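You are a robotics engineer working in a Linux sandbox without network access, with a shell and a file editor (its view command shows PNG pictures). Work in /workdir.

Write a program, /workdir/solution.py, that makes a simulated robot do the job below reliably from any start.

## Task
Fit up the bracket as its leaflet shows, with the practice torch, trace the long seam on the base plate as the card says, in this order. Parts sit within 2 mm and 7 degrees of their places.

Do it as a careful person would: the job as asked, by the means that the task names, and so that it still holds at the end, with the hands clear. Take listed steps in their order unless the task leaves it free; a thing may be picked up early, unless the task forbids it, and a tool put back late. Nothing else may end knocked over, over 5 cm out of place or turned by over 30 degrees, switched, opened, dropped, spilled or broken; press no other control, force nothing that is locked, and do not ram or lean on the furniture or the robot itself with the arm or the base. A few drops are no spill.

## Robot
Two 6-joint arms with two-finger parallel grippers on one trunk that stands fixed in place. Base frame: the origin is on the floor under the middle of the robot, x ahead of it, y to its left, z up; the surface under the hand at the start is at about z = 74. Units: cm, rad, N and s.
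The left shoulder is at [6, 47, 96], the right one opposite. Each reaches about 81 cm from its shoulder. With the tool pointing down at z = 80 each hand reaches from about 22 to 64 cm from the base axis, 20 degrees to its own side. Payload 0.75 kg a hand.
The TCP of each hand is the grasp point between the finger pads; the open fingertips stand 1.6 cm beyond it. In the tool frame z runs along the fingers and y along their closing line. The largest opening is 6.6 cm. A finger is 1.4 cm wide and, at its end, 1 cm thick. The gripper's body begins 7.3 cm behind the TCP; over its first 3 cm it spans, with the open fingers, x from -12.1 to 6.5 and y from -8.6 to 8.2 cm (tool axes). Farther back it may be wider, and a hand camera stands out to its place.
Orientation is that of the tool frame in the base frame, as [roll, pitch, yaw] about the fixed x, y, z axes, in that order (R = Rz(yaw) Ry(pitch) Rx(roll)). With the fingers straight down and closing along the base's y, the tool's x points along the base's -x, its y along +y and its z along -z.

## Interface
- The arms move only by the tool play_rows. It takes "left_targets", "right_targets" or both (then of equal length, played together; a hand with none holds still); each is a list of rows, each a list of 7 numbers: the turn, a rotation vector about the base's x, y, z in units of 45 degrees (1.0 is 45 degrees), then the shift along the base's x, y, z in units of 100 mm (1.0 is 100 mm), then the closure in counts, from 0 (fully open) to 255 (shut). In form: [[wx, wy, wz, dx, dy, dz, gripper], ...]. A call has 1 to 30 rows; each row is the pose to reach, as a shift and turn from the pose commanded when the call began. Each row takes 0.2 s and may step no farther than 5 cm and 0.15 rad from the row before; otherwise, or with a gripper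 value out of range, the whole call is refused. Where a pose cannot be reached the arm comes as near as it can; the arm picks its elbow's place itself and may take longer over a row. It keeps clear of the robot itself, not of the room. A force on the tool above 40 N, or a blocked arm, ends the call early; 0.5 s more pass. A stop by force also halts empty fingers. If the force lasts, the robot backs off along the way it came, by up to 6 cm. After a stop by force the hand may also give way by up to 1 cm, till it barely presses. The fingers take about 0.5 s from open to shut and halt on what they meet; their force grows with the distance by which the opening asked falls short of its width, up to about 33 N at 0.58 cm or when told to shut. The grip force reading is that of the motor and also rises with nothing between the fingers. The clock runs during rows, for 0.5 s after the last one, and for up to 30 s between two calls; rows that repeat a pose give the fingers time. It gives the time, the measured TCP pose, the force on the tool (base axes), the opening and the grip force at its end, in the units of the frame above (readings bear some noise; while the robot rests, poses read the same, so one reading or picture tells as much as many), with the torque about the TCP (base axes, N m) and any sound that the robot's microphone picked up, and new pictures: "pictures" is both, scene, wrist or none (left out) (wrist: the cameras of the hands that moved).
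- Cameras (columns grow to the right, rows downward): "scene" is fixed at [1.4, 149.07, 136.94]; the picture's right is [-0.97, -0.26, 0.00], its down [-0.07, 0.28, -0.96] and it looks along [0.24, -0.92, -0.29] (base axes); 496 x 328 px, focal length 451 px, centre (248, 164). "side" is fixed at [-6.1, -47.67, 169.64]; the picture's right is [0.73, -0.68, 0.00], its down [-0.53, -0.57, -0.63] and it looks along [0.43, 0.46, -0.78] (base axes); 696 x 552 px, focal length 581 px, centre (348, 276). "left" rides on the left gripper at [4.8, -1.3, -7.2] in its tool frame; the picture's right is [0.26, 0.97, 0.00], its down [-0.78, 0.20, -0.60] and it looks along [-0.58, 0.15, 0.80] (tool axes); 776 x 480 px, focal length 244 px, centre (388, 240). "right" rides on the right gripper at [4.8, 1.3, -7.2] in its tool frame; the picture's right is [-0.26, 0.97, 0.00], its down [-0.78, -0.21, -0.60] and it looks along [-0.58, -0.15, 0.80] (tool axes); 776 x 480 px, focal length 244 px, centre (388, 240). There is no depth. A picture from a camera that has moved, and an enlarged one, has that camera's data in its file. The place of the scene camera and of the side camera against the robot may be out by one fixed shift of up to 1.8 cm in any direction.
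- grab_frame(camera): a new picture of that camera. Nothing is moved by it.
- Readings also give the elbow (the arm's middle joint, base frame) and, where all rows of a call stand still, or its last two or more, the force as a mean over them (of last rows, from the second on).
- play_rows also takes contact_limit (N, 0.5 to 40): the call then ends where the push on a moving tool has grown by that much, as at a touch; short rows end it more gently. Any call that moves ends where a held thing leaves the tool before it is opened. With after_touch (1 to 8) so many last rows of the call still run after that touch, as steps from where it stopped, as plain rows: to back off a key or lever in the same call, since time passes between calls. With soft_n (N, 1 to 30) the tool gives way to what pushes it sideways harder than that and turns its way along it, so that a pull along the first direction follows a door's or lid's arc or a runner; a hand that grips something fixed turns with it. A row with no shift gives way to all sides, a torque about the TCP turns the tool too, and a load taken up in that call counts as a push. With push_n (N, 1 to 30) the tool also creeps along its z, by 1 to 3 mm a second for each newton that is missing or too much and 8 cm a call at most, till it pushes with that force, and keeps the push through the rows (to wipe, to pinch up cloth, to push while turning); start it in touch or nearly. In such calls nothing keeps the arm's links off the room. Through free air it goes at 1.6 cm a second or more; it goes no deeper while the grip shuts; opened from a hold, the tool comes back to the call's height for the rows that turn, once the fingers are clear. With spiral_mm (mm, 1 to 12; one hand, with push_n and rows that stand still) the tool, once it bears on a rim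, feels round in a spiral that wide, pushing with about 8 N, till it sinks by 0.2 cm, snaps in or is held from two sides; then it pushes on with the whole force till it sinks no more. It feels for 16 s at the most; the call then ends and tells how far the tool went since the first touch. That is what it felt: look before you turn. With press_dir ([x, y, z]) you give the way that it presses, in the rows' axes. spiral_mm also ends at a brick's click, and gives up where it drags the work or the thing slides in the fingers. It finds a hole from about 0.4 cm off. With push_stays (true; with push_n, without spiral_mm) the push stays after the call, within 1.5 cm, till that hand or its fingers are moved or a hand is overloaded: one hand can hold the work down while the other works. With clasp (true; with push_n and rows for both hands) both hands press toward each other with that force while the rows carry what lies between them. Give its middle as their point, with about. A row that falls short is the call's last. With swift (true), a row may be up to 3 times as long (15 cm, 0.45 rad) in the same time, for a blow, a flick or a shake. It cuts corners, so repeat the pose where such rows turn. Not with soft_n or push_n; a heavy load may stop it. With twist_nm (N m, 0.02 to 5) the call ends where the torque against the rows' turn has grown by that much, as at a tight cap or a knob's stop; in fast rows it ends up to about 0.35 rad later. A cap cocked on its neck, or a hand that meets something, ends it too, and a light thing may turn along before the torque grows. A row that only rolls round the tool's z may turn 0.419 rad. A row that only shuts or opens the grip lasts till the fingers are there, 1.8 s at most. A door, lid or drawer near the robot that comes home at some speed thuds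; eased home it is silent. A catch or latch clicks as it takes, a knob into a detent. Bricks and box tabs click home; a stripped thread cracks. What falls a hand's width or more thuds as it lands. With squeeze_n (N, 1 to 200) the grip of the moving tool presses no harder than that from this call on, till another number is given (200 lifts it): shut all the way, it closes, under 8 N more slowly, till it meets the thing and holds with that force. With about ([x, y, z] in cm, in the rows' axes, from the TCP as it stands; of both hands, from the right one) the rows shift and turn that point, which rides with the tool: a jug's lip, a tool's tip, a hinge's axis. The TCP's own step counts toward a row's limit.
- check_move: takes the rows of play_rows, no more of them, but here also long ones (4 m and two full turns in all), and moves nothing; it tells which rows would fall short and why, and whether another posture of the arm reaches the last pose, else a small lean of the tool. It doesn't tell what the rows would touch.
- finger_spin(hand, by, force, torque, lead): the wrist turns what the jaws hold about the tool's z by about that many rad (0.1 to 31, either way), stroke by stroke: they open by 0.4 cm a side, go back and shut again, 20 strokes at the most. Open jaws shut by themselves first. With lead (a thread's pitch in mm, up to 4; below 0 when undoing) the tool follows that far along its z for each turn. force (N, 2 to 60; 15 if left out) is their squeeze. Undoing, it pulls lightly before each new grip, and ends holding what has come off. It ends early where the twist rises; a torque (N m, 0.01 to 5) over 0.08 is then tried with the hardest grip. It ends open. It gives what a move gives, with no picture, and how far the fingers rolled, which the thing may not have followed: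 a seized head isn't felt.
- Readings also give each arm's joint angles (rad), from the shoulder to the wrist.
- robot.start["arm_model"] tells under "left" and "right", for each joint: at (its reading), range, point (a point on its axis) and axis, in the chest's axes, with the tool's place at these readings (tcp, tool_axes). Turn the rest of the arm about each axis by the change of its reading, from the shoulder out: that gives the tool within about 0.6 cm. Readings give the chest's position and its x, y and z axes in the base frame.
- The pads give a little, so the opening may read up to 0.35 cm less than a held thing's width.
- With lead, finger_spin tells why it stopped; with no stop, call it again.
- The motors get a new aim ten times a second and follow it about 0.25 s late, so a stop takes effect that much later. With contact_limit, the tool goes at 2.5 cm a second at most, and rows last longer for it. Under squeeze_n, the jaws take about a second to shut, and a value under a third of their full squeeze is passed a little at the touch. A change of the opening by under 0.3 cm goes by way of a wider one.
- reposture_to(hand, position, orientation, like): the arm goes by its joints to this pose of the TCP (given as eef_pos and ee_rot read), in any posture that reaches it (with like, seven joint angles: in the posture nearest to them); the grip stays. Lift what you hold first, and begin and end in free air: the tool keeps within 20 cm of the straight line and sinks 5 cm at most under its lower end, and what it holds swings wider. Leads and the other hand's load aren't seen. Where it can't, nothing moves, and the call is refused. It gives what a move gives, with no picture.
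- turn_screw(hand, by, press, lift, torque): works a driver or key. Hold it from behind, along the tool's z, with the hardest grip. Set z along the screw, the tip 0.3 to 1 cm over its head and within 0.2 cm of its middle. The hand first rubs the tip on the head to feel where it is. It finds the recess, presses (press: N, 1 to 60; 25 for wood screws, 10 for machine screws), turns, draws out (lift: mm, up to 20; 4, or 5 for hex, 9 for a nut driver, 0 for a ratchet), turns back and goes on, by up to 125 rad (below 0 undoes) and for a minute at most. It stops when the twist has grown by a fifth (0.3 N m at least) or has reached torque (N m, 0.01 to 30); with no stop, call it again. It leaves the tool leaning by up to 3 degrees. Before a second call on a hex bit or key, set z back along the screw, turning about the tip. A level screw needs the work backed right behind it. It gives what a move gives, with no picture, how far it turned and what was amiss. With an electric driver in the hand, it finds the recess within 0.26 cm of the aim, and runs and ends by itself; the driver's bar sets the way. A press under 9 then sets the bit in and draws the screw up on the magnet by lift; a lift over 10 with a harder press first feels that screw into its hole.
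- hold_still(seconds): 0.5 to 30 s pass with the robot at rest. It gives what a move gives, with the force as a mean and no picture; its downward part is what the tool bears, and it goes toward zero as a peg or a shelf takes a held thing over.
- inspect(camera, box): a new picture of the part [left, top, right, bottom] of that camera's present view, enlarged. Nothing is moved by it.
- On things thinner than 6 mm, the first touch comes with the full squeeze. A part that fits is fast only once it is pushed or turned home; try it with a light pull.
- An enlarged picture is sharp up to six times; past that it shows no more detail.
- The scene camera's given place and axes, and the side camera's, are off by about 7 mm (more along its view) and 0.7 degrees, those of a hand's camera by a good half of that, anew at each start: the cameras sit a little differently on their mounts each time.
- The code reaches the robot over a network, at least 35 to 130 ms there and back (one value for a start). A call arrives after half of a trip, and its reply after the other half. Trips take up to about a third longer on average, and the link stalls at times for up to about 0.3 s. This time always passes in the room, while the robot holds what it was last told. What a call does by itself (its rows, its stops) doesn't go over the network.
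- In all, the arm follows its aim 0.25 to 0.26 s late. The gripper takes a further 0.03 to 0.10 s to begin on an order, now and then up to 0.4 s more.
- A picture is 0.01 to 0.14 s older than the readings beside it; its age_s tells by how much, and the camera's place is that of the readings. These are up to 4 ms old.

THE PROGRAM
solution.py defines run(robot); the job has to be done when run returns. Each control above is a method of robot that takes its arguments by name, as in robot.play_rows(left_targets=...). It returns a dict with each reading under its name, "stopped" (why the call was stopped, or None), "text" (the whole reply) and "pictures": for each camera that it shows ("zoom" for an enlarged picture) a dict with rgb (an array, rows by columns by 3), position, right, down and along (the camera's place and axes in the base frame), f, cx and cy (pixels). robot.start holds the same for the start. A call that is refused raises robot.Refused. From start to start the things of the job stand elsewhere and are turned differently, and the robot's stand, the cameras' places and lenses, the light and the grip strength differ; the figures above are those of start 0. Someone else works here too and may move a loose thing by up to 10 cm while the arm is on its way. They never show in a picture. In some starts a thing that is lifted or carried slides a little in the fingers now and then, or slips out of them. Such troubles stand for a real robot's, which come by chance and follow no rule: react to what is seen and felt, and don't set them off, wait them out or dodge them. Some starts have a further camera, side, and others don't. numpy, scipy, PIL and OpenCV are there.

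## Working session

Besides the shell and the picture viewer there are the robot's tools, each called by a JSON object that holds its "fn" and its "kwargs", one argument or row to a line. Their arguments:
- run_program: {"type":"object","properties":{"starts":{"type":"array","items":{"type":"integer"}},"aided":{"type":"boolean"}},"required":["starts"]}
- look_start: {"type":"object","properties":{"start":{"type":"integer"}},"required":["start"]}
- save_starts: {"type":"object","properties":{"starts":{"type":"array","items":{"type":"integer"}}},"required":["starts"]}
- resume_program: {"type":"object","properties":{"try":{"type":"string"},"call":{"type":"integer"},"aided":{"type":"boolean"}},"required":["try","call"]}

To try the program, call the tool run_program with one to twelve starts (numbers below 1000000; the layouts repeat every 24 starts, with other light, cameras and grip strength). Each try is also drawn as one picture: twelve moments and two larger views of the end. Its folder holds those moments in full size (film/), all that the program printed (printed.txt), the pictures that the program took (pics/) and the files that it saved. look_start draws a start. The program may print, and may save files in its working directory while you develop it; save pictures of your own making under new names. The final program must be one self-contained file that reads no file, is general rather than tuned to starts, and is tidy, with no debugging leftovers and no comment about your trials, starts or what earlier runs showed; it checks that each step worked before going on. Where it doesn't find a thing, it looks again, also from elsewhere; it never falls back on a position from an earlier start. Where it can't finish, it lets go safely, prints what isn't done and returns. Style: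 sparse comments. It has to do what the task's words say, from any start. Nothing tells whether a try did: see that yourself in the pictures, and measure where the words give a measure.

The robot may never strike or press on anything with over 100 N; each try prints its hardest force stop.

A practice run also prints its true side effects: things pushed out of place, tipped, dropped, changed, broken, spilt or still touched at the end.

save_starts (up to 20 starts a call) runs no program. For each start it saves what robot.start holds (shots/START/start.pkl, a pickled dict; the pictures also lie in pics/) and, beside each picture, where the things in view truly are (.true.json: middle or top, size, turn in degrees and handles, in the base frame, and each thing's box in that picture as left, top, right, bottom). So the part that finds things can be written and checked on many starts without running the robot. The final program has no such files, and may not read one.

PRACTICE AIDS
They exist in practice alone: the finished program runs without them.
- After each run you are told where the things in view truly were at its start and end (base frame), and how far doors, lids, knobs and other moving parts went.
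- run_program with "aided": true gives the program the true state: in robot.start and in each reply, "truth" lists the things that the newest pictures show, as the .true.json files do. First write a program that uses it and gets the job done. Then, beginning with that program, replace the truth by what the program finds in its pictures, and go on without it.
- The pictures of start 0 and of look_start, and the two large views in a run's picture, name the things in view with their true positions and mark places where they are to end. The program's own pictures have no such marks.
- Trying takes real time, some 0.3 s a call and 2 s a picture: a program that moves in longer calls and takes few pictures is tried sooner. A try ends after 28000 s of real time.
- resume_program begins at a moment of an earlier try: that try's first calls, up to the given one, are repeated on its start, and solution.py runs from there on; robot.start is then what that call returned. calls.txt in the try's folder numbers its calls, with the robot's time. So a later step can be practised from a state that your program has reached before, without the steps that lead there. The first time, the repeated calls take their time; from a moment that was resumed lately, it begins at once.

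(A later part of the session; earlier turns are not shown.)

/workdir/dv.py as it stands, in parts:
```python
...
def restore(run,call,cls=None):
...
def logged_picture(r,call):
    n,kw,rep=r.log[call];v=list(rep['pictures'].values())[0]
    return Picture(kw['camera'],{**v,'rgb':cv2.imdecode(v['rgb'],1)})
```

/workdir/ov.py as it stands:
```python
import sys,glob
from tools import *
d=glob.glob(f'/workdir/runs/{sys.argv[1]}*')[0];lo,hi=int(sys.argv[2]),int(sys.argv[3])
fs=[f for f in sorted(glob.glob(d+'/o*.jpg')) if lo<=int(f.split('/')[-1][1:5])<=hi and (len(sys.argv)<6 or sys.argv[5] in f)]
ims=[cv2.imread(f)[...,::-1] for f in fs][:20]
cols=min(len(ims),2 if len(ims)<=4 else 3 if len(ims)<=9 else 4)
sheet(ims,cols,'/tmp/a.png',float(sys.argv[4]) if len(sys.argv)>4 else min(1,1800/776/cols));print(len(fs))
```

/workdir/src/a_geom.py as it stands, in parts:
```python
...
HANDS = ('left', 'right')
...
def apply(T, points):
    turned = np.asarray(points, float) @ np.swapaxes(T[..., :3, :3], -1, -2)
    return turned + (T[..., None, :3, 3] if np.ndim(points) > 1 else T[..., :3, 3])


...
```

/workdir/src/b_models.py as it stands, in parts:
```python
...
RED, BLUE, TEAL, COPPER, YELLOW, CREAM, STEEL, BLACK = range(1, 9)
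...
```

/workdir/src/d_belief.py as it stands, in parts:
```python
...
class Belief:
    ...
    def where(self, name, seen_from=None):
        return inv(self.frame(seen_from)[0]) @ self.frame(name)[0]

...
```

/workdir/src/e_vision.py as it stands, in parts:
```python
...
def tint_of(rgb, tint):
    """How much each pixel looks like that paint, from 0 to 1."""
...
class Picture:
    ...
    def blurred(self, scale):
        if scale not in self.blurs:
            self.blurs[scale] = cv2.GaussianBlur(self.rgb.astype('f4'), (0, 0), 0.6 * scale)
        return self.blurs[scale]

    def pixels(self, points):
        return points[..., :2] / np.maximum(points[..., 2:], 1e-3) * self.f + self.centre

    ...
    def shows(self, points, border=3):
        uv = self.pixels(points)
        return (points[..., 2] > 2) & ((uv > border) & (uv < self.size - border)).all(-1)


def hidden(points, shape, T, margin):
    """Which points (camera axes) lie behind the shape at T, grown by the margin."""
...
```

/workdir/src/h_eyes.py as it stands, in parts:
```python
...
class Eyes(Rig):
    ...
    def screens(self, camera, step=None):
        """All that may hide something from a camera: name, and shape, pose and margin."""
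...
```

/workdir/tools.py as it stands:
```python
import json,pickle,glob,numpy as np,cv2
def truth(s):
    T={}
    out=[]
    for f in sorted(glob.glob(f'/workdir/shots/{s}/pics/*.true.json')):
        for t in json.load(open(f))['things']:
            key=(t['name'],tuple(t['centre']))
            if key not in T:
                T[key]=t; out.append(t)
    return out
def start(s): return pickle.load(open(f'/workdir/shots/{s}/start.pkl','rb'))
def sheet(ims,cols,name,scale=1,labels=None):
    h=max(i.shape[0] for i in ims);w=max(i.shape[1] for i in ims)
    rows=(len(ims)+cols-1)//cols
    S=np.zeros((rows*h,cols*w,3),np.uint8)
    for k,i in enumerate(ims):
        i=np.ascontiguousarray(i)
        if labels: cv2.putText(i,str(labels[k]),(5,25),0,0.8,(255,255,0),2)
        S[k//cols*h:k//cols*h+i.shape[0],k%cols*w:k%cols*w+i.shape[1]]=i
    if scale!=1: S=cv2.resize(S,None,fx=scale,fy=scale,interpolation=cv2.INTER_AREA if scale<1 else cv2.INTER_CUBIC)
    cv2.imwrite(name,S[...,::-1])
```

View /tmp/a.png

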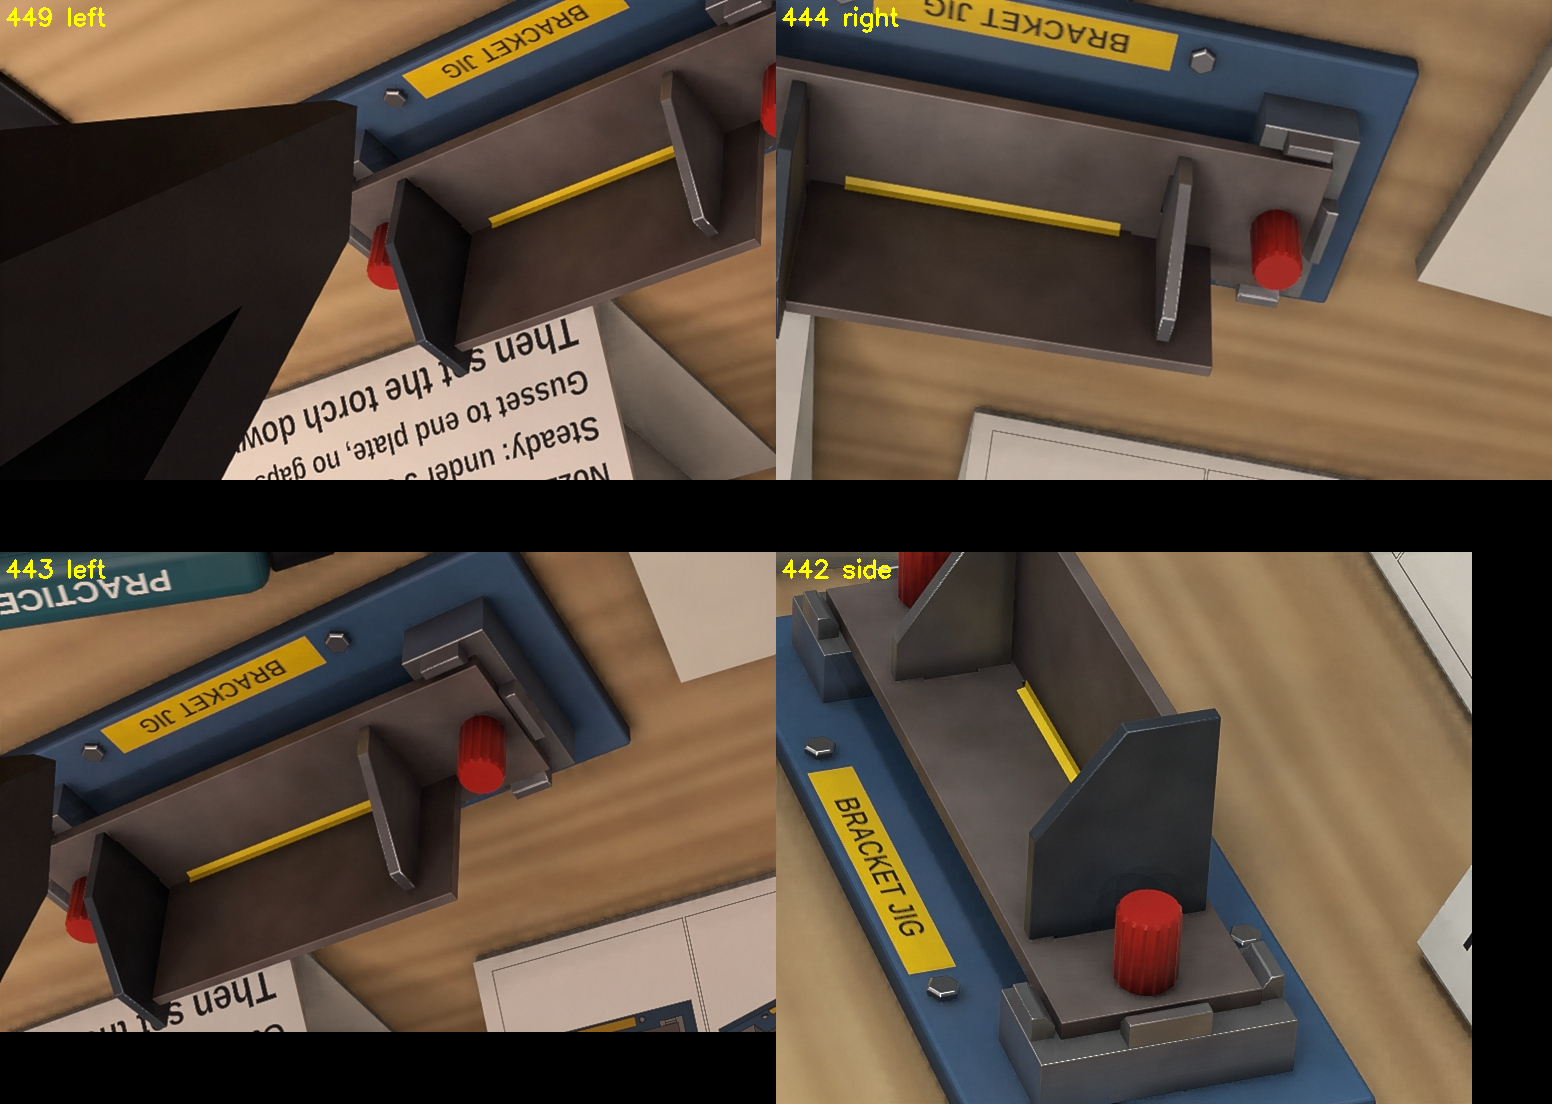

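{"fn": "run_program", "kwargs": {
  "starts": [6,12,3,4,8,11]
}}

```text
start 6: the program ran to its end; ended at 1006 s after 558 calls; force stops 0; side effects: none; picture: runs/027_start6/film.png
truly, at the start (base frame, cm): base plate middle [37.0, 12.3, 76.7], turned -99.0 degrees; web plate middle [58.3, 9.0, 77.9], turned -99.0 degrees; small gusset middle [48.4, 13.8, 77.5], turned -9.0 degrees; end plate middle [47.9, 7.4, 78.2], turned -9.0 degrees; red lock pin middle [51.8, -0.1, 77.4], turned 81.0 degrees; red lock pin middle [38.8, -10.8, 76.2], turned -171.0 degrees; practice torch middle [34.1, -26.2, 75.5], turned 138.0 degrees; cream parts board middle [46.4, 10.8, 75.7], turned -99.0 degrees
truly, at the end (base frame, cm): base plate middle [51.6, -19.0, 77.1], turned -90.0 degrees; web plate middle [53.3, -18.6, 80.1], turned -90.0 degrees; small gusset middle [51.1, -13.2, 79.7], turned -1.0 degrees; end plate middle [51.6, -26.8, 80.4], turned 0.0 degrees; red lock pin middle [51.6, -9.3, 77.6], turned 103.0 degrees; red lock pin middle [51.6, -28.7, 77.6], turned 160.0 degrees; practice torch middle [34.2, -26.2, 75.5], turned 138.0 degrees; torch run card middle [64.9, -49.7, 87.3], turned -106.0 degrees
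truly, parts that move: teal mailer left inner wall turns from 90 (shut) to 0 (open) degrees: -0 at the start, -0 to -0 on the way, -0 at the end; teal mailer left wall top turns from 90 (shut) to 0 (open) degrees: -0 at the start, -0 to -0 on the way, -0 at the end

start 12: the program ran to its end; ended at 1385 s after 772 calls; force stops 0; side effects: none; picture: runs/027_start12/film.png
truly, at the start (base frame, cm): base plate middle [31.2, 8.8, 76.7], turned -90.0 degrees; web plate middle [52.7, 8.8, 77.9], turned -90.0 degrees; small gusset middle [42.2, 12.0, 77.5], turned 0.0 degrees; end plate middle [42.7, 5.6, 78.2], turned 0.0 degrees; red lock pin middle [47.8, 2.9, 77.4], turned 5.0 degrees; red lock pin middle [34.1, -26.1, 76.2], turned 60.0 degrees; practice torch middle [58.6, -23.8, 76.1], turned -152.0 degrees; cream parts board middle [40.7, 8.8, 75.7], turned -90.0 degrees
truly, at the end (base frame, cm): base plate middle [51.6, -19.0, 77.1], turned -90.0 degrees; web plate middle [53.2, -18.6, 80.1], turned -90.0 degrees; small gusset middle [51.0, -13.1, 79.7], turned 0.0 degrees; end plate middle [51.5, -26.8, 80.4], turned 0.0 degrees; red lock pin middle [51.6, -9.3, 77.6], turned 2.0 degrees; red lock pin middle [51.6, -28.7, 77.6], turned -105.0 degrees; practice torch middle [39.6, -20.3, 75.5], turned -1.0 degrees
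truly, parts that move: teal mailer left inner wall turns from 90 (shut) to 0 (open) degrees: -0 at the start, -0 to -0 on the way, -0 at the end; teal mailer left wall top turns from 90 (shut) to 0 (open) degrees: -0 at the start, -0 to -0 on the way, -0 at the end

start 3: the program ran to its end; ended at 932 s after 658 calls; force stops 0; side effects: none; picture: runs/027_start3/film.png
truly, at the start (base frame, cm): base plate middle [35.7, 23.4, 76.7], turned -81.0 degrees; web plate middle [56.9, 26.7, 77.9], turned -81.0 degrees; small gusset middle [46.1, 28.2, 77.5], turned 9.0 degrees; end plate middle [47.5, 22.0, 78.2], turned 9.0 degrees; red lock pin middle [56.0, 15.4, 77.4], turned -164.0 degrees; red lock pin middle [27.4, -0.6, 76.2], turned -39.0 degrees; practice torch middle [42.5, -39.1, 75.5], turned -165.0 degrees; torch run card middle [69.3, -27.1, 87.3], turned -73.0 degrees; teal mailer left inner wall middle [33.6, -53.4, 74.1], turned to -0.0 degrees (shut 90.0, open 0.0); teal mailer left wall top middle [33.6, -56.5, 74.1], turned to -0.0 degrees (shut 90.0, open 0.0)
truly, at the end (base frame, cm): base plate middle [46.6, -4.0, 77.1], turned -90.0 degrees; web plate middle [48.2, -3.6, 80.1], turned -90.0 degrees; small gusset middle [46.1, 1.7, 79.7], turned 0.0 degrees; end plate middle [46.6, -11.1, 80.4], turned 0.0 degrees; red lock pin middle [46.6, 5.7, 77.6], turned 133.0 degrees; red lock pin middle [46.6, -13.7, 77.6], turned -63.0 degrees; practice torch middle [42.5, -39.1, 75.5], turned -165.0 degrees; teal mailer left inner wall middle [33.6, -53.4, 74.1], turned to -0.0 degrees (shut 90.0, open 0.0); teal mailer left wall top middle [33.6, -56.5, 74.1], turned to -0.0 degrees (shut 90.0, open 0.0);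 cream parts board middle [45.1, 24.8, 75.7], turned -81.0 degrees; teal mailer left outer wall middle [33.6, -59.7, 74.1], turned to -0.0 degrees (shut 90.0, open 0.0); teal mailer left back ear middle [41.5, -60.8, 74.1], turned to 0.0 degrees (shut 90.0, open 0.0); teal mailer left front ear middle [25.7, -60.8, 74.1], turned to -0.0 degrees (shut 90.0, open 0.0); teal mailer left lid wing middle [49.6, -61.7, 74.1], turned to 0.0 degrees (shut 90.0, open 0.0)
truly, parts that move: teal mailer left inner wall turns from 90 (shut) to 0 (open) degrees: -0 at the start, -0 to -0 on the way, -0 at the end; teal mailer left wall top turns from 90 (shut) to 0 (open) degrees: -0 at the start, -0 to -0 on the way, -0 at the end; teal mailer left outer wall turns from 90 (shut) to 0 (open) degrees: -0 at the start, -0 to -0 on the way, -0 at the end; teal mailer left back ear turns from 90 (shut) to 0 (open) degrees: 0 at the start, 0 to 0 on the way, 0 at the end; teal mailer left front ear turns from 90 (shut) to 0 (open) degrees: -0 at the start, -0 to -0 on the way, -0 at the end; teal mailer left lid wing turns from 90 (shut) to 0 (open) degrees: 0 at the start, 0 to 0 on the way, 0 at the end
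Not done: seam

start 4: the program ran to its end; ended at 626 s after 607 calls; force stops 0; side effects: none; picture: runs/027_start4/film.png
truly, at the start (base frame, cm): base plate middle [32.5, 2.2, 76.7], turned -82.0 degrees; web plate middle [53.8, 5.3, 77.9], turned -82.0 degrees; small gusset middle [43.0, 7.0, 77.5], turned 8.0 degrees; end plate middle [44.3, 0.7, 78.2], turned 8.0 degrees; red lock pin middle [50.7, -18.6, 77.2], turned 140.0 degrees; red lock pin middle [42.4, -25.3, 76.2], turned 131.0 degrees; practice torch middle [46.8, -39.9, 75.5], turned -88.0 degrees; cream parts board middle [41.9, 3.6, 75.7], turned -82.0 degrees; leaflet middle [73.2, -3.4, 87.3], turned -89.0 degrees; torch run card middle [71.2, -53.4, 87.3], turned -90.0 degrees
truly, at the end (base frame, cm): base plate middle [51.7, -24.0, 77.1], turned -90.0 degrees; web plate middle [42.5, -21.1, 74.2], turned 93.0 degrees; small gusset middle [43.0, 7.0, 77.5], turned 8.0 degrees; end plate middle [44.3, 0.7, 78.2], turned 8.0 degrees; red lock pin middle [51.6, -33.7, 77.6], turned -124.0 degrees; red lock pin middle [51.6, -14.3, 77.6], turned -79.0 degrees; practice torch middle [46.8, -39.9, 75.5], turned -88.0 degrees
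truly, parts that move: teal mailer left inner wall turns from 90 (shut) to 0 (open) degrees: -0 at the start, -0 to -0 on the way, -0 at the end
Not done: web, gusset, end, seam

start 8: the program ran to its end; ended at 1084 s after 556 calls; force stops 0; side effects: none; picture: runs/027_start8/film.png
truly, at the start (base frame, cm): base plate middle [34.5, 12.6, 76.7], turned -93.0 degrees; web plate middle [56.0, 11.5, 77.9], turned -93.0 degrees; small gusset middle [45.7, 15.2, 77.5], turned -3.0 degrees; end plate middle [45.8, 8.8, 78.2], turned -3.0 degrees; red lock pin middle [42.2, -3.3, 76.2], turned 116.0 degrees; red lock pin middle [29.5, -18.8, 76.2], turned 47.0 degrees; practice torch middle [56.0, -25.3, 76.1], turned -130.0 degrees; cream parts board middle [44.0, 12.1, 75.7], turned -93.0 degrees
truly, at the end (base frame, cm): base plate middle [51.7, -19.0, 77.1], turned -90.0 degrees; web plate middle [53.3, -18.6, 80.1], turned -90.0 degrees; small gusset middle [51.1, -13.1, 79.7], turned 0.0 degrees; end plate middle [51.7, -26.1, 80.4], turned 0.0 degrees; red lock pin middle [51.6, -9.3, 77.7], turned 172.0 degrees; red lock pin middle [51.6, -28.7, 77.6], turned -22.0 degrees; practice torch middle [37.6, -19.8, 75.5], turned -1.0 degrees
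truly, parts that move: teal mailer left inner wall turns from 90 (shut) to 0 (open) degrees: -0 at the start, -0 to -0 on the way, -0 at the end; teal mailer left wall top turns from 90 (shut) to 0 (open) degrees: -0 at the start, -0 to -0 on the way, -0 at the end

start 11: the program ran to its end; ended at 934 s after 503 calls; force stops 0; side effects: none; picture: runs/027_start11/film.png
truly, at the start (base frame, cm): base plate middle [38.0, 10.6, 76.7], turned -95.0 degrees; web plate middle [59.4, 8.6, 77.9], turned -95.0 degrees; small gusset middle [49.3, 12.8, 77.5], turned -5.0 degrees; end plate middle [49.2, 6.4, 78.2], turned -5.0 degrees; red lock pin middle [47.9, -1.3, 77.6], turned -26.0 degrees; red lock pin middle [53.2, 18.3, 77.4], turned -170.0 degrees; practice torch middle [48.0, -35.1, 75.5], turned -112.0 degrees; cream parts board middle [47.5, 9.7, 75.7], turned -95.0 degrees; leaflet middle [76.2, 2.9, 87.3], turned -85.0 degrees
truly, at the end (base frame, cm): base plate middle [51.6, -19.0, 77.1], turned -90.0 degrees; web plate middle [53.2, -18.6, 80.1], turned -90.0 degrees; small gusset middle [51.0, -13.2, 79.7], turned 0.0 degrees; end plate middle [51.6, -26.2, 80.4], turned 0.0 degrees; red lock pin middle [51.6, -28.7, 77.6], turned -174.0 degrees; red lock pin middle [51.6, -9.3, 77.6], turned 139.0 degrees; practice torch middle [48.1, -35.0, 75.5], turned -112.0 degrees
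truly, parts that move: teal mailer left inner wall turns from 90 (shut) to 0 (open) degrees: -0 at the start, -0 to -0 on the way, -0 at the end; teal mailer left wall top turns from 90 (shut) to 0 (open) degrees: -0 at the start, -0 to -0 on the way, -0 at the end; teal mailer left outer wall turns from 90 (shut) to 0 (open) degrees: -0 at the start, -0 to -0 on the way, -0 at the end; teal mailer left back ear turns from 90 (shut) to 0 (open) degrees: 0 at the start, 0 to 0 on the way, 0 at the end; teal mailer left front ear turns from 90 (shut) to 0 (open) degrees: -0 at the start, -0 to -0 on the way, -0 at the end; teal mailer left lid wing turns from 90 (shut) to 0 (open) degrees: 0 at the start, 0 to 0 on the way, 0 at the end
```

```bash
cd /workdir; python3 - <<'E'
from tools import *
import collections
D=collections.defaultdict(lambda:collections.defaultdict(list))
for s in range(24):
    for t in truth(s):
        if 'plate' in t['name'] or 'gusset' in t['name'] or 'torch' in t['name'] or 'pin' in t['name']: D[t['name']][tuple(t.get('size',()))].append(s)
for k,v in D.items(): print(k,{a:sorted(set(b)) for a,b in v.items()})
E
for s in 6 12 3 4 8 11; do echo == $s; grep -E 'STEP|TROUBLE|missing|cpu|SOUND|STOP|misses|seated|Error' runs/027_start$s/trace.txt | cut -c1-110 | tr '\n' ';' | sed 's/missing \[\] \[\]/ok/g; s/SOUND heard: //g' | cut -c1-1500; echo; done
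```

```text
base plate {(22.0, 5.8, 0.6): [0, 1, 2, 3, 4, 5, 6, 7, 8, 9, 10, 11, 12, 13, 14, 15, 16, 17, 18, 19, 20, 21, 22, 23]}
web plate {(14.4, 0.5, 6.6): [0, 1, 2, 3, 4, 5, 6, 7, 8, 9, 10, 11, 12, 13, 14, 15, 16, 17, 18, 19, 20, 21, 22, 23]}
small gusset {(3.7, 0.5, 5.7): [0, 1, 2, 3, 4, 5, 6, 7, 8, 9, 10, 11, 12, 13, 14, 15, 16, 17, 18, 19, 20, 21, 22, 23]}
end plate {(5.2, 0.5, 7.2): [0, 1, 2, 3, 4, 5, 6, 7, 8, 9, 10, 11, 12, 13, 14, 15, 16, 17, 18, 19, 20, 21, 22, 23]}
red lock pin {(1.8, 1.8, 4.4): [0, 1, 2, 3, 4, 5, 6, 7, 8, 9, 10, 11, 12, 13, 14, 15, 16, 17, 18, 19, 20, 21, 22, 23]}
practice torch {(3.0, 26.1, 8.9): [0, 1, 2, 3, 4, 5, 6, 7, 8, 9, 10, 11, 12, 13, 14, 15, 16, 17, 18, 19, 20, 21, 22, 23]}
torch run card {(30.0, 19.3, 26.5): [0, 1, 3, 4, 13, 15, 16, 19, 22, 23]}
== 6
[48] ok;[48] STEP base;[72] TROUBLE Trouble('the right hand touched something on its way to the base');[112] ok;[112] STEP base;[166] seated [ 0.    0.    0.   -0.01  0.02 -0.06];[166] STEP pin 0;[199] snap;[206] seated [-0.01  0.03  0.03 -0.01 -0.02  0.07];[206] STEP pin 1;[243] snap;[250] seated [ 0.    0.03 -0.05  0.03 -0.02  0.06];[250] STEP web;[321] seated [ 0.01  0.   -0.   -0.03  0.09 -0.01];[321] STEP gusset;[382] seated [ 0.   -0.   -0.    0.08  0.01  0.01];[382] STEP end;[424] seated [ 0.01  0.    0.01  0.05  0.06 -0.  ];[424] STEP seam;[474] misses [0.24 0.21 0.18 0.16 0.16];[544] missing ['end'] [];[554] ok;[558] cpu 218;

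== 12
[50] ok;[50] STEP base;[117] seated [ 0.    0.   -0.   -0.03  0.02 -0.05];[117] STEP pin 0;[153] snap;[160] seated [-0.    0.01  0.01  0.03  0.03  0.05];[160] STEP pin 0;[195] snap;[202] seated [ 0.   -0.03 -0.01  0.08 -0.01  0.08];[202] STEP web;[265] seated [-0.    0.   -0.   -0.06  0.06  0.  ];[265] STEP gusset;[327] seated [-0.01 -0.01 -0.01  0.11  0.01  0.05];[327] STEP end;[368] seated [ 0.01  0.01  0.   -0.01  0.02  0.01];[368] STEP seam;[423] misses [0.25 0.18 0.24 0.22 0.27];[482] ok;[482] STEP web;[566] seated [ 0.    0.04 -0.01 -0.25  0.07 -0.  ];[566] STEP web;[606] seated [-0.02 -0.   -0.    0.05 -0.04 -0.03];[606] STEP seam;[658] misses [0.28 0.21 0.22 0.21 0.22];[727] missing ['end'] [];[741] missing ['end'] [];[760] missing ['end'] [];[768] ok;[772] cpu 301;

== 3
[39] missing ['board', 'base', 'web', 'end', 'gusset', 'pin 0', 'pin 1'] [];[50] missing ['board', 'base', 'web', 'end', 'gusset', 'pin 1'] [];[68] missing ['pin 1'] [];[75] missing ['pin 1'] [];[84] missing ['pin 1'] [];[92] ok;[92] STEP base;[134] seated [ 0.    0.    0.    0.01 -0.07 -0.03];[134] STEP pin 0;[168] snap;[175] seated [-0.    0.01 -0.    0.05  0.04  0.05];[175] STEP pin 1;[191] TROUBLE Lost('pin 1');[217] ok;[217] STEP pin 1;[241] snap;[248] seated [-0.    0.01  0.02 -0.   -0.04  0.06];[248] STEP web;[298] seated [0.01 0.   0.   0.04 0.09 0.  ];[298] STEP gusset;[337] seated [-0.   -0.02 -0.    0.12 -0.05  0.02];[337] STEP end;[391] seated [0.   0.   0.01 0.03 0.07 0.02];[391] STEP seam;[391] TROUBLE Trouble('no way to bring the torch to its place');[422] ok;[422] STEP seam;[422] TROUBLE Trouble('no way to bring the torch to its place');[448] ok;[448] STEP seam;[448] TROUBLE Trouble('no way to bring the torch to its place');[474] ok;[474] STEP seam;[474] TROUBLE Trouble('no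 way to bring the torch to its place');[500] ok;[500] STEP seam;[500] TROUBLE Trouble('no way to bring the torch to its place');[526] ok;[526] STEP seam;[526] TROUBLE Trouble('no way to bring the torch to its place');[552] ok;[552] STEP seam;[552] TROUBLE Trouble('no way to bring the torch to its place');[578] ok;[578] STEP seam;[578] TROUBLE Trouble('no way to bring the torch to its place');[604] ok;[604] STEP seam;[604] TROUBLE Trouble('no way to bring the torch to its place');[630] ok;[63

== 4
[50] ok;[50] STEP base;[110] seated [ 0.   -0.    0.   -0.02  0.03 -0.05];[110] STEP pin 0;[150] snap;[157] seated [ 0.01  0.01 -0.01 -0.01 -0.02  0.05];[157] STEP pin 1;[195] snap;[202] seated [ 0.    0.03 -0.02 -0.04 -0.05  0.08];[202] STEP web;[218] thud;[218] STOP stopped in row 20 (left hand): the held thing left the tool; the commanded pose is now the measured;[218] TROUBLE Trouble('the left arm was stopped: stopped in row 20 (left hand): the held thing left the tool; ;[220] TROUBLE Lost('web');[263] ok;[263] STEP web;[263] TROUBLE Trouble('no way to bring the web to its place');[301] ok;[301] STEP web;[301] TROUBLE Trouble('no way to bring the web to its place');[339] ok;[339] STEP web;[339] TROUBLE Trouble('no way to bring the web to its place');[377] ok;[377] STEP web;[377] TROUBLE Trouble('no way to bring the web to its place');[415] ok;[415] STEP web;[415] TROUBLE Trouble('no way to bring the web to its place');[453] ok;[453] STEP web;[453] TROUBLE Trouble('no way to bring the web to its place');[491] ok;[491] STEP web;[491] TROUBLE Trouble('no way to bring the web to its place');[529] ok;[529] STEP web;[529] TROUBLE Trouble('no way to bring the web to its place');[567] ok;[567] STEP web;[567] TROUBLE Trouble('no way to bring the web to its place');[605] ok;[605] STEP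 web;[605] TROUBLE Trouble('no way to bring the web to its place');[607] cpu 238;

== 8
[50] missing ['torch'] [];[59] ok;[59] STEP base;[149] seated [ 0.01 -0.    0.   -0.02  0.04 -0.02];[149] STEP pin 0;[188] snap;[195] seated [-0.01 -0.   -0.02  0.07 -0.03  0.05];[195] STEP pin 0;[211] TROUBLE Lost('pin 0');[246] ok;[246] STEP pin 0;[267] snap;[274] seated [-0.01 -0.    0.01 -0.01 -0.05  0.15];[274] STEP web;[335] seated [-0.    0.    0.    0.02 -0.04  0.03];[335] STEP gusset;[397] seated [-0.   -0.01 -0.    0.1   0.04  0.04];[397] STEP end;[438] seated [ 0.01 -0.    0.02  0.05  0.07 -0.  ];[438] STEP seam;[500] misses [0.3  0.24 0.28 0.33 0.3 ];[554] ok;[556] cpu 216;

== 11
[50] ok;[50] STEP base;[107] seated [ 0.   -0.    0.    0.03 -0.05 -0.03];[107] STEP pin 0;[125] TROUBLE Lost('pin 1');[161] ok;[161] STEP pin 0;[185] snap;[192] seated [ 0.    0.    0.01 -0.   -0.03  0.04];[192] STEP pin 0;[224] snap;[231] seated [-0.01 -0.02  0.02  0.03 -0.04  0.06];[231] STEP web;[287] seated [ 0.    0.   -0.    0.02  0.    0.02];[287] STEP gusset;[346] seated [-0.01 -0.01 -0.02  0.04  0.    0.04];[346] STEP end;[383] seated [ 0.01 -0.    0.01  0.05  0.05 -0.01];[383] STEP seam;[442] misses [0.27 0.27 0.19 0.21 0.26];[501] ok;[503] cpu 269;
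```

```bash
cd /workdir; sed -n '/^\[424\] STEP seam/,/^\[478\]/p' runs/027_start6/trace.txt | grep -vE ' (slide|settle|grip) ' | sed -E 's/(jig|card|leaflet|board|rest|pin [01]):[0-9./]+ ?//g' | cut -c1-150 | awk 'NR<8 || NR>12' | head -50; python3 ov.py 027_start6 455 476 0.55 left
```

```text
[424] STEP seam
[424] plan torch 0.8 pick right w3.0 c0.8 z[ 0.    0.26 -0.97] p[0.   1.98 0.06] (1.9s)
[427] travel left [ 34.23  40.38 110.69] tilt 22 q[-0.25 -0.45  1.9   0.    1.35  0.  ] 
[430] travel right [ 37.56 -21.98  81.03] tilt 28 q[ 0.64  0.68  1.46  0.06  1.48 -0.09] 
[431] see right x1.0 base:0.93/0.16 web:0.64/0.16 gusset:0.67/0.16 torch:0.91/0.16
[433] see right x1.0 base:0.94/0.03 web:0.63/0.04 gusset:0.73/0.05 torch:0.90/0.02
[437] see right x1.0 base:0.93/0.04 torch:0.85/0.04
[445] see left x2.2 base:0.91/0.01 web:0.81/0.01 end:0.86/0.01 gusset:0.75/0.01 torch:0.85/0.03 
[446] see side x6.0 base:0.94/0.00 web:0.79/0.00 end:0.89/0.01 gusset:0.62/0.01 torch:0.74/0.02
[446] tip [-3.34 -2.41  3.14]
[448] see left x2.4 base:0.92/0.05 web:0.87/0.05 end:0.87/0.07 gusset:0.75/0.04 torch:0.78/0.11 
[449] see side x6.0 base:0.96/0.00 web:0.77/0.00 end:0.79/0.00 torch:0.85/0.02
[449] tip [-4.48 -0.1   1.81]
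[451] see left x2.5 base:0.91/0.01 web:0.87/0.00 end:0.86/0.00 gusset:0.76/0.01 torch:0.78/0.02 
[452] see side x6.0 base:0.96/0.00 web:0.76/0.00 end:0.81/0.00 torch:0.82/0.03
[452] tip [-4.93  0.54  0.97]
[460] see left x2.6 base:0.91/0.01 web:0.86/0.01 end:0.80/0.01 gusset:0.77/0.01 torch:0.77/0.05 
[461] see side x6.0 base:0.96/0.00 web:0.76/0.00 end:0.83/0.00 torch:0.75/0.01
[461] tip [-5.13  1.21  0.5 ]
[463] see left x2.8 base:0.91/0.01 web:0.86/0.01 end:0.81/0.01 gusset:0.76/0.01 torch:0.78/0.04 
[464] see side x6.0 base:0.95/0.00 web:0.85/0.00 end:0.74/0.01 gusset:0.63/0.00 torch:0.70/0.06 
[464] tip [-2.57  1.24  0.47]
[466] see left x3.0 base:0.93/0.02 web:0.78/0.02 end:0.85/0.02 gusset:0.75/0.01 torch:0.79/0.07 
[467] see side x6.0 base:0.89/0.00 web:0.79/0.00 end:0.77/0.01 gusset:0.72/0.01 torch:0.71/0.03 
[467] tip [0.68 1.27 0.46]
[469] see left x3.2 base:0.87/0.01 web:0.77/0.01 end:0.88/0.01 gusset:0.76/0.01 torch:0.79/0.06
[470] see side x6.0 base:0.88/0.00 web:0.82/0.00 end:0.76/0.00 gusset:0.60/0.00 torch:0.70/0.05 
[470] tip [3.64 1.28 0.45]
[472] see left x3.5 base:0.87/0.01 web:0.77/0.01 end:0.45/0.01 gusset:0.84/0.01 torch:0.80/0.11
[473] see side x5.9 base:0.88/0.00 web:0.73/0.00 end:0.30/0.00 gusset:0.47/0.00 torch:0.75/0.03 
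[473] tip [6.81 1.28 0.44]
[474] misses [0.24 0.21 0.18 0.16 0.16]
[474] plan torch 0.0 finish right w3.0 cinf z[ 0.    0.26 -0.97] p[0.01 1.9  0.07] 
[476] travel left [ 34.09  40.39 110.66] tilt 22 q[-0.25 -0.45  1.9   0.    1.35  0.  ] 
[479] travel right [ 36.4  -23.12  80.49] tilt 28 q[ 0.63  0.65  1.55  0.05  1.43 -0.09] 
[481] watch left dist 25 
[482] see right x1.0 base:0.93/0.14 torch:0.85/0.10
[483] see left x1.7 base:0.76/0.07 web:0.83/0.07 end:0.32/0.08 gusset:0.78/0.06 torch:0.65/0.08
[485] sink 0 0.13 [-2.  -1.  -1.8]
[486] sink 0 -0.01 [-2.2 -1.4  2.5]
[487] sink 0 -0.01 [-2.9 -1.7  3. ]
[492] travel right [ 34.44 -39.78 110.41] tilt 21 q[ 0.25 -0.45  1.9   0.    1.35  0.  ] 
[494] travel left [ 24.6    8.39 113.96] tilt 24 q[-1.25  0.08  1.26  0.3   1.54 -0.39] 
[496] travel right [ 24.39 -18.13 113.77] tilt 21 q[ 1.12 -0.23  1.6  -0.17  1.55  0.7 ] 
[499] see left x1.0 
[499] see right x1.0 
[499] see side x1.0 
[500] see left x3.7 base:0.71/0.06 web:0.87/0.06 end:0.29/0.07 gusset:0.87/0.06
[501] see right x2.5 base:0.84/0.03 web:0.91/0.03 end:0.28/0.03 torch:0.99/0.05 
[502] see side x1.5 base:0.84/0.00 web:0.86/0.00 end:0.29/0.00 gusset:0.67/0.00 torch:0.76/0.04 
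5
```

View /tmp/a.png

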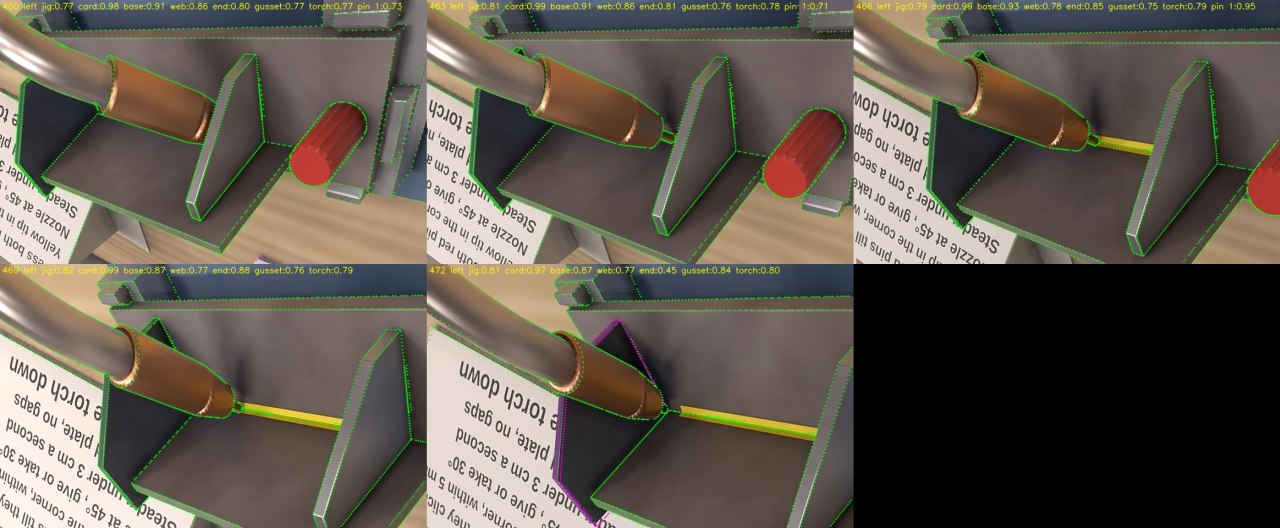

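```bash
cd /workdir; cat > bead.py <<'E'
import sys
from dv import *
for run in sys.argv[1:]:
    r=restore(run+'$',10**6); L=r.log; S=pickle.load(open(f'runs/{run}/states.pkl','rb'))
    xs=np.arange(-5.5,6.9,0.1);out=[]
    for i in range(len(L)-1,max(len(L)-110,0),-1):
        n,kw,rep=L[i]
        if n!='inspect' or i+1 not in S: continue
        s=S[i+1] if L[i+1][0] in('inspect','grab_frame') else S.get(i)
        if s is None: continue
        r.belief.__dict__.update(s['belief']);r.belief.P=r.belief.P.astype(float);r.things=s['things']
        for h in HANDS: r.arms[h].__dict__.update(s['arms'][h])
        if 'base' not in r.things: continue
        P=logged_picture(r,i);T=r.where('base',P.camera+' camera')
        pts=apply(T,np.c_[xs,0*xs+1.2,0*xs+0.45]);vis=P.shows(pts)
        for n,b in r.screens(P.camera): vis&=~hidden(pts,*b)
        if vis.mean()<0.9 or P.f/pts[:,2].mean()<15: continue
        y=cv2.remap(tint_of(P.blurred(1),YELLOW),P.pixels(pts)[None].astype('f4'),None,cv2.INTER_LINEAR)[0]
        on=xs[y>0.5]
        if len(on): out.append(f"{i}:{on[0]:.1f}..{on[-1]:.1f} gaps {int(round((on[-1]-on[0])*10))+1-len(on)}")
        if len(out)==2: break
    print(run,out)
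E
python3 bead.py 027_start6 027_start12 027_start8 027_start11; sed -n '/^\[368\] STEP seam/,/^\[482\]/p' runs/027_start12/trace.txt | grep -E 'tip|see' | sed -E 's/(jig|card|leaflet|board|rest|pin [01]):[0-9./]+ ?//g' | grep -E 'tip|web' | cut -c1-110 | tail -42 | awk 'NR<26'
```

```text
027_start6 ['534:-4.2..5.5 gaps 0', '526:-4.3..4.4 gaps 0']
027_start12 ['717:-4.2..5.5 gaps 0', '714:-4.2..5.5 gaps 0']
027_start8 ['544:-4.2..5.5 gaps 0', '541:-4.2..5.5 gaps 0']
027_start11 ['491:-4.2..5.4 gaps 0', '488:-4.1..5.4 gaps 0']
[394] see side x6.0 base:0.88/0.00 web:0.13/0.00 end:0.81/0.00 gusset:0.77/0.01 torch:0.60/0.04 
[394] tip [-4.4  -0.28  1.76]
[396] see right x3.4 base:0.83/0.03 web:0.10/0.04 gusset:0.74/0.04 torch:0.55/0.03 
[397] see left x2.8 base:0.85/0.01 web:0.12/0.01 end:0.86/0.01 gusset:0.70/0.01 torch:0.85/0.02 
[398] see side x6.0 base:0.89/0.00 web:0.11/0.00 end:0.81/0.00 gusset:0.76/0.00 torch:0.61/0.01 
[398] tip [-4.96  0.64  1.09]
[404] see right x3.4 base:0.82/0.03 web:0.17/0.03 gusset:0.73/0.02 torch:0.57/0.03 
[405] see left x2.9 base:0.86/0.04 web:0.12/0.04 end:0.86/0.05 gusset:0.71/0.04 torch:0.84/0.03 
[406] see side x6.0 base:0.89/0.00 web:0.11/0.00 end:0.81/0.00 gusset:0.80/0.00 torch:0.62/0.02 
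[406] tip [-5.13  1.18  0.49]
[408] see right x3.4 base:0.80/0.08 web:0.12/0.08 gusset:0.52/0.09 torch:0.57/0.04
[409] see left x3.2 base:0.84/0.00 web:0.11/0.00 end:0.89/0.00 gusset:0.70/0.01 torch:0.82/0.04 
[410] see side x6.0 base:0.89/0.00 web:0.11/0.00 end:0.82/0.00 gusset:0.76/0.00 torch:0.70/0.03 
[410] tip [-2.45  1.29  0.47]
[412] see right x3.4 base:0.80/0.05 web:0.16/0.05 end:0.75/0.05 torch:0.59/0.04
[413] see left x3.5 base:0.82/0.01 web:0.11/0.01 end:0.88/0.02 gusset:0.67/0.01 torch:0.86/0.06 
[414] see side x6.0 base:0.89/0.00 web:0.11/0.00 end:0.82/0.00 gusset:0.73/0.00 torch:0.74/0.03 
[414] tip [0.71 1.2  0.49]
[416] see right x3.4 base:0.84/0.05 web:0.14/0.05 end:0.81/0.05 torch:0.63/0.04 
[417] see left x3.8 base:0.79/0.01 web:0.11/0.01 end:0.92/0.01 gusset:0.67/0.01 torch:0.84/0.06
[418] see side x6.0 base:0.89/0.00 web:0.10/0.00 end:0.83/0.00 gusset:0.68/0.00 torch:0.77/0.04 
[418] tip [3.55 1.22 0.47]
[420] see right x3.4 base:0.84/0.02 web:0.19/0.02 end:0.84/0.03 torch:0.68/0.05 
[421] see left x4.1 base:0.82/0.01 web:0.13/0.01 end:0.92/0.01 gusset:0.77/0.01 torch:0.81/0.10
[422] see side x6.0 base:0.89/0.00 web:0.12/0.00 end:0.81/0.00 gusset:0.70/0.00 torch:0.70/0.00 
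```

```bash
cd /workdir; sed -n '/^\[265\] STEP gusset/,/^\[394\]/p' runs/027_start12/trace.txt | sed -E 's/(jig|card|leaflet|board|rest|pin [01]|torch|base):[0-9./]+ ?//g' | grep -E 'web:|STEP|sink|down|over|travel' | cut -c1-90 | sed -n '12,48p'
```

```text
[301] travel right [ 48.11 -12.    82.43] tilt 60 q[ 0.95  0.67  1.78 -1.71  0.79 -0.72] 
[304] see right x1.0 web:0.86/0.09 end:0.98/0.14 gusset:0.86/0.02 
[305] see right x1.4 web:0.86/0.02 gusset:0.86/0.03 
[306] see left x2.6 web:0.73/0.05 gusset:0.47/0.04 
[307] see side x6.0 web:0.76/0.02 gusset:0.72/0.08 
[310] see right x1.4 web:0.82/0.03 gusset:0.87/0.04 
[311] see left x2.7 web:0.76/0.08 gusset:0.65/0.05 
[317] over [0.05 0.01 0.22]
[319] sink 0 0.12 [-2.5 -3.1  1.9]
[320] sink 0 0.04 [-5.1 -5.1  5.8]
[321] see right x1.4 web:0.31/0.03 gusset:0.88/0.05 
[322] see left x2.7 web:0.11/0.05 gusset:0.61/0.05 
[322] down [-0.06  0.09  0.05] 0.07571161996220273 [-5.1 -5.1  5.8]
[326] see right x1.8 web:0.28/0.04 gusset:0.79/0.13 
[327] see left x2.7 web:0.11/0.02 gusset:0.61/0.14 
[327] STEP end
[330] travel left [ 33.41  40.47 110.75] tilt 22 q[-0.25 -0.45  1.9   0.    1.35  0.  ] 
[333] travel right [39.06  6.43 83.17] tilt 45 q[ 1.23  0.97  0.97 -0.91  1.08  1.72] 
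[334] see right x1.6 web:0.71/0.13 end:0.91/0.07 gusset:0.67/0.13 
[336] see right x1.5 web:0.73/0.02 end:0.91/0.02 gusset:0.65/0.02 
[341] see right x1.3 web:0.43/0.05 end:0.95/0.15 gusset:0.75/0.05 
[343] travel right [ 50.89 -26.41  85.62] tilt 45 q[ 0.58  0.37  2.02 -1.48  0.42  1.97] 
[346] see right x1.0 web:0.13/0.04 end:0.90/0.03 gusset:0.59/0.03 
[347] see right x1.3 web:0.14/0.01 end:0.91/0.03 
[348] see left x2.9 web:0.64/0.05 end:0.66/0.10 
[352] see right x1.2 web:0.35/0.11 end:0.84/0.07 
[353] see left x2.7 web:0.63/0.01 end:0.67/0.03 
[358] over [0.09 0.04 0.2 ]
[360] sink 0 0.13 [0.4 1.  0. ]
[361] sink 0 0.04 [-3.9 -0.2  5.3]
[362] see right x1.2 web:0.49/0.05 end:0.80/0.03 
[363] see left x2.7 web:0.60/0.04 end:0.69/0.06 gusset:0.79/0.04 
[363] down [-0.05  0.03  0.03] 0.031588390318679875 [-3.9 -0.2  5.3]
[367] see right x1.7 web:0.30/0.04 end:0.81/0.05 
[368] see left x2.7 web:0.60/0.03 end:0.86/0.08 gusset:0.79/0.03 
[368] STEP seam
[371] travel left [ 33.33  40.51 110.57] tilt 22 q[-0.25 -0.45  1.9   0.    1.35  0.  ] 
```

```bash
cd /workdir; python3 ov.py 027_start12 310 327 0.7
```

```text
6
```

View /tmp/a.png

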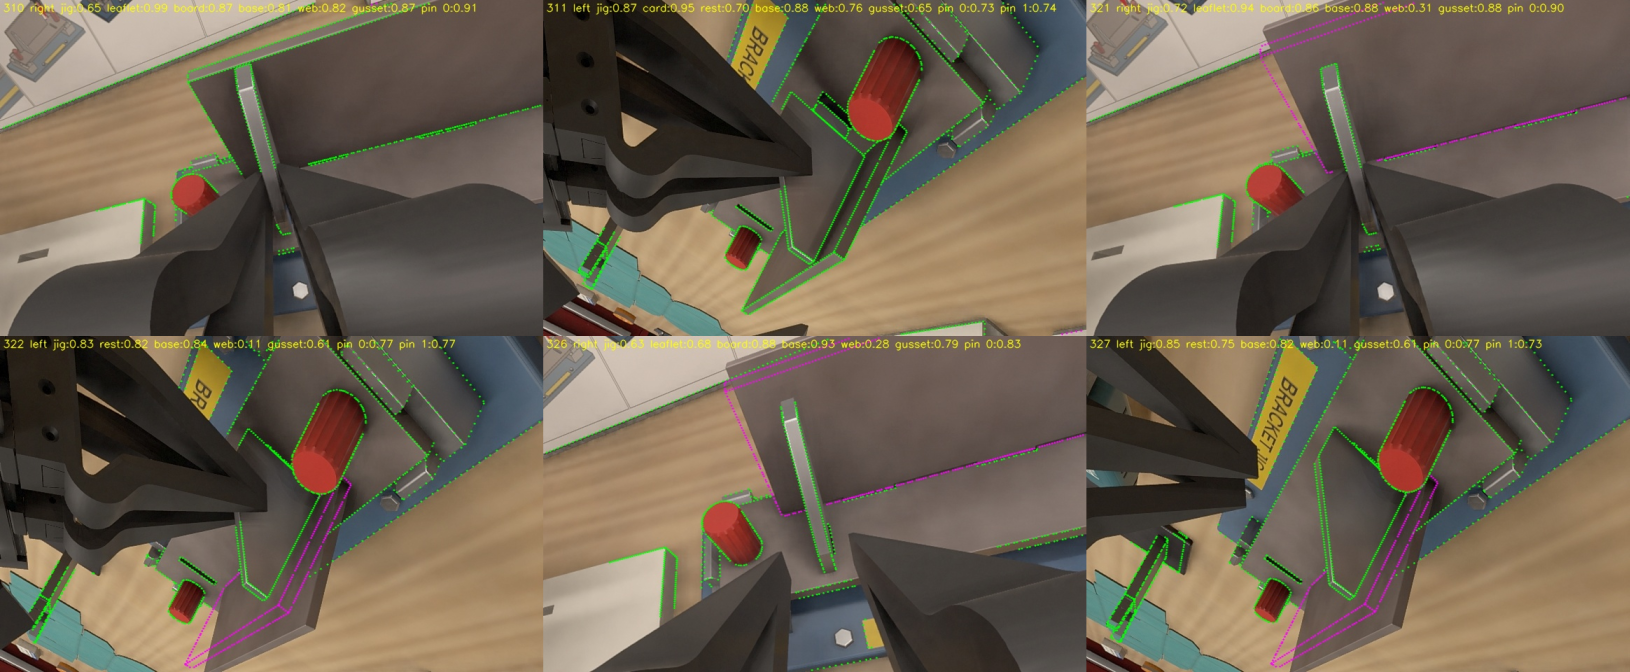

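```bash
cd /workdir; f() { sed -n "/^\[$2\] STEP/,/TROUBLE/p" runs/027_start$1/trace.txt | sed -E 's/(jig|card|leaflet|board|rest|torch|web|end|gusset):[0-9./]+ ?//g' | tail -$3 | cut -c1-130; echo; }; f 6 48 6; f 3 175 8; f 8 195 7;  f 11 107 7; f 4 202 9; grep -h -A3 'fine' runs/027_start11/trace.txt | grep trial | tail -3;  grep -h 'trial pin 1' runs/027_start3/trace.txt | tail -8
```

```text
[67] see right x1.0 base:0.15/0.00 
[68] see left x1.0 base:0.26/0.00
[70] settle right left 0.082 
[71] slide right miss [ 0.61 -0.44 -0.2 ] F[ 0.4 -9.4  3.2]  
[72] slide right miss [-0.39  0.25 -0.11] F[ 1.1  1.5 -0.7]  
[72] TROUBLE Trouble('the right hand touched something on its way to the base')

[184] settle left left 0.071 
[185] slide left miss [ 0.15  0.06 -0.09] F[ 2.6 -2.2 -0.9]  
[187] settle left left 0.081 
[188] grip left 0.0 -> 1.64 F[ 0.   0.  -0.3] 
[189] slide left miss [ 0.05 -0.06  0.31] F[ 0.6  0.3 -0.5]  
[190] see left x1.6 pin 1:0.41/0.00
[191] see left x1.6 pin 1:0.42/0.00
[191] TROUBLE Lost('pin 1')

[207] slide right miss [0.03 0.05 0.04] F[ 1.4 -0.2 -0.4]  
[207] settle right left 0.063 
[208] grip right 0.0 -> 1.65 F[0.9 2.5 0.2] 
[209] slide right miss [-0.05 -0.04 -0.09] F[ 0.9  1.7 -0.4]  
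[210] see right x1.5 base:0.93/0.06 pin 0:0.49/0.00
[211] see right x1.5 base:0.93/0.01 pin 0:0.49/0.00
[211] TROUBLE Lost('pin 0')

[118] slide right miss [-0.03  0.07 -0.25] F[ 1.2 -0.2 -2. ]  
[121] settle right left 0.069 
[122] grip right 0.0 -> 1.63 F[-0.9  0.1 -0.6] 
[123] slide right miss [0.07 0.18 0.29] F[2.3 2.5 0.1]  
[124] see right x1.7 pin 1:0.39/0.00
[125] see right x1.7 pin 1:0.40/0.00
[125] TROUBLE Lost('pin 1')

[212] settle left left 0.067 
[213] grip left 0.0 -> 0.48 F[-1.8  0.5 -0.1] 
[214] slide left miss [ 0.14 -0.11  0.5 ] F[ 3.9 -2.4 -3.8]  
[215] see left x1.2 base:0.77/0.13 pin 1:0.83/0.11
[215] plan web 3.4 pass right w0.5 c1.4 z[-0.5   0.   -0.87] p[1.31 0.   5.17] (1.9s)
[216] travel right [ 34.11 -38.87 110.53] tilt 21 q[ 0.25 -0.45  1.9   0.    1.35  0.  ] 
[218] SOUND heard: thud
[218] STOP stopped in row 20 (left hand): the held thing left the tool; the commanded pose is now the measured one
[218] TROUBLE Trouble('the left arm was stopped: stopped in row 20 (left hand): the held thing left the tool; the commanded pose i

[83] trial pin 1 [56.98 16.83 76.56] [ 0.02 -0.01  1.  ] [0.77] False
[83] trial pin 1 [56.93 16.75 76.59] [-0.02  0.04  1.  ] [0.78] True
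[83] trial pin 1 [56.63 16.33 77.06] [ 0.15 -0.04  0.99] [0.74] True
[84] trial pin 1 [58.36 18.75 77.54] [ 0.02  0.02 -1.  ] [0.46] True
[84] trial pin 1 [60.22 21.24 74.33] [-0.99  0.1  -0.05] [0.7] False
[84] trial pin 1 [58.49 19.01 75.33] [-0.98  0.01 -0.19] [0.41] False
[84] trial pin 1 [57.84 18.2  78.  ] [-0.83 -0.17 -0.53] [0.58] True
[92] trial pin 1 [56.21 15.62 77.29] [ 0.   -0.02  1.  ] [0.76 0.65] True
```

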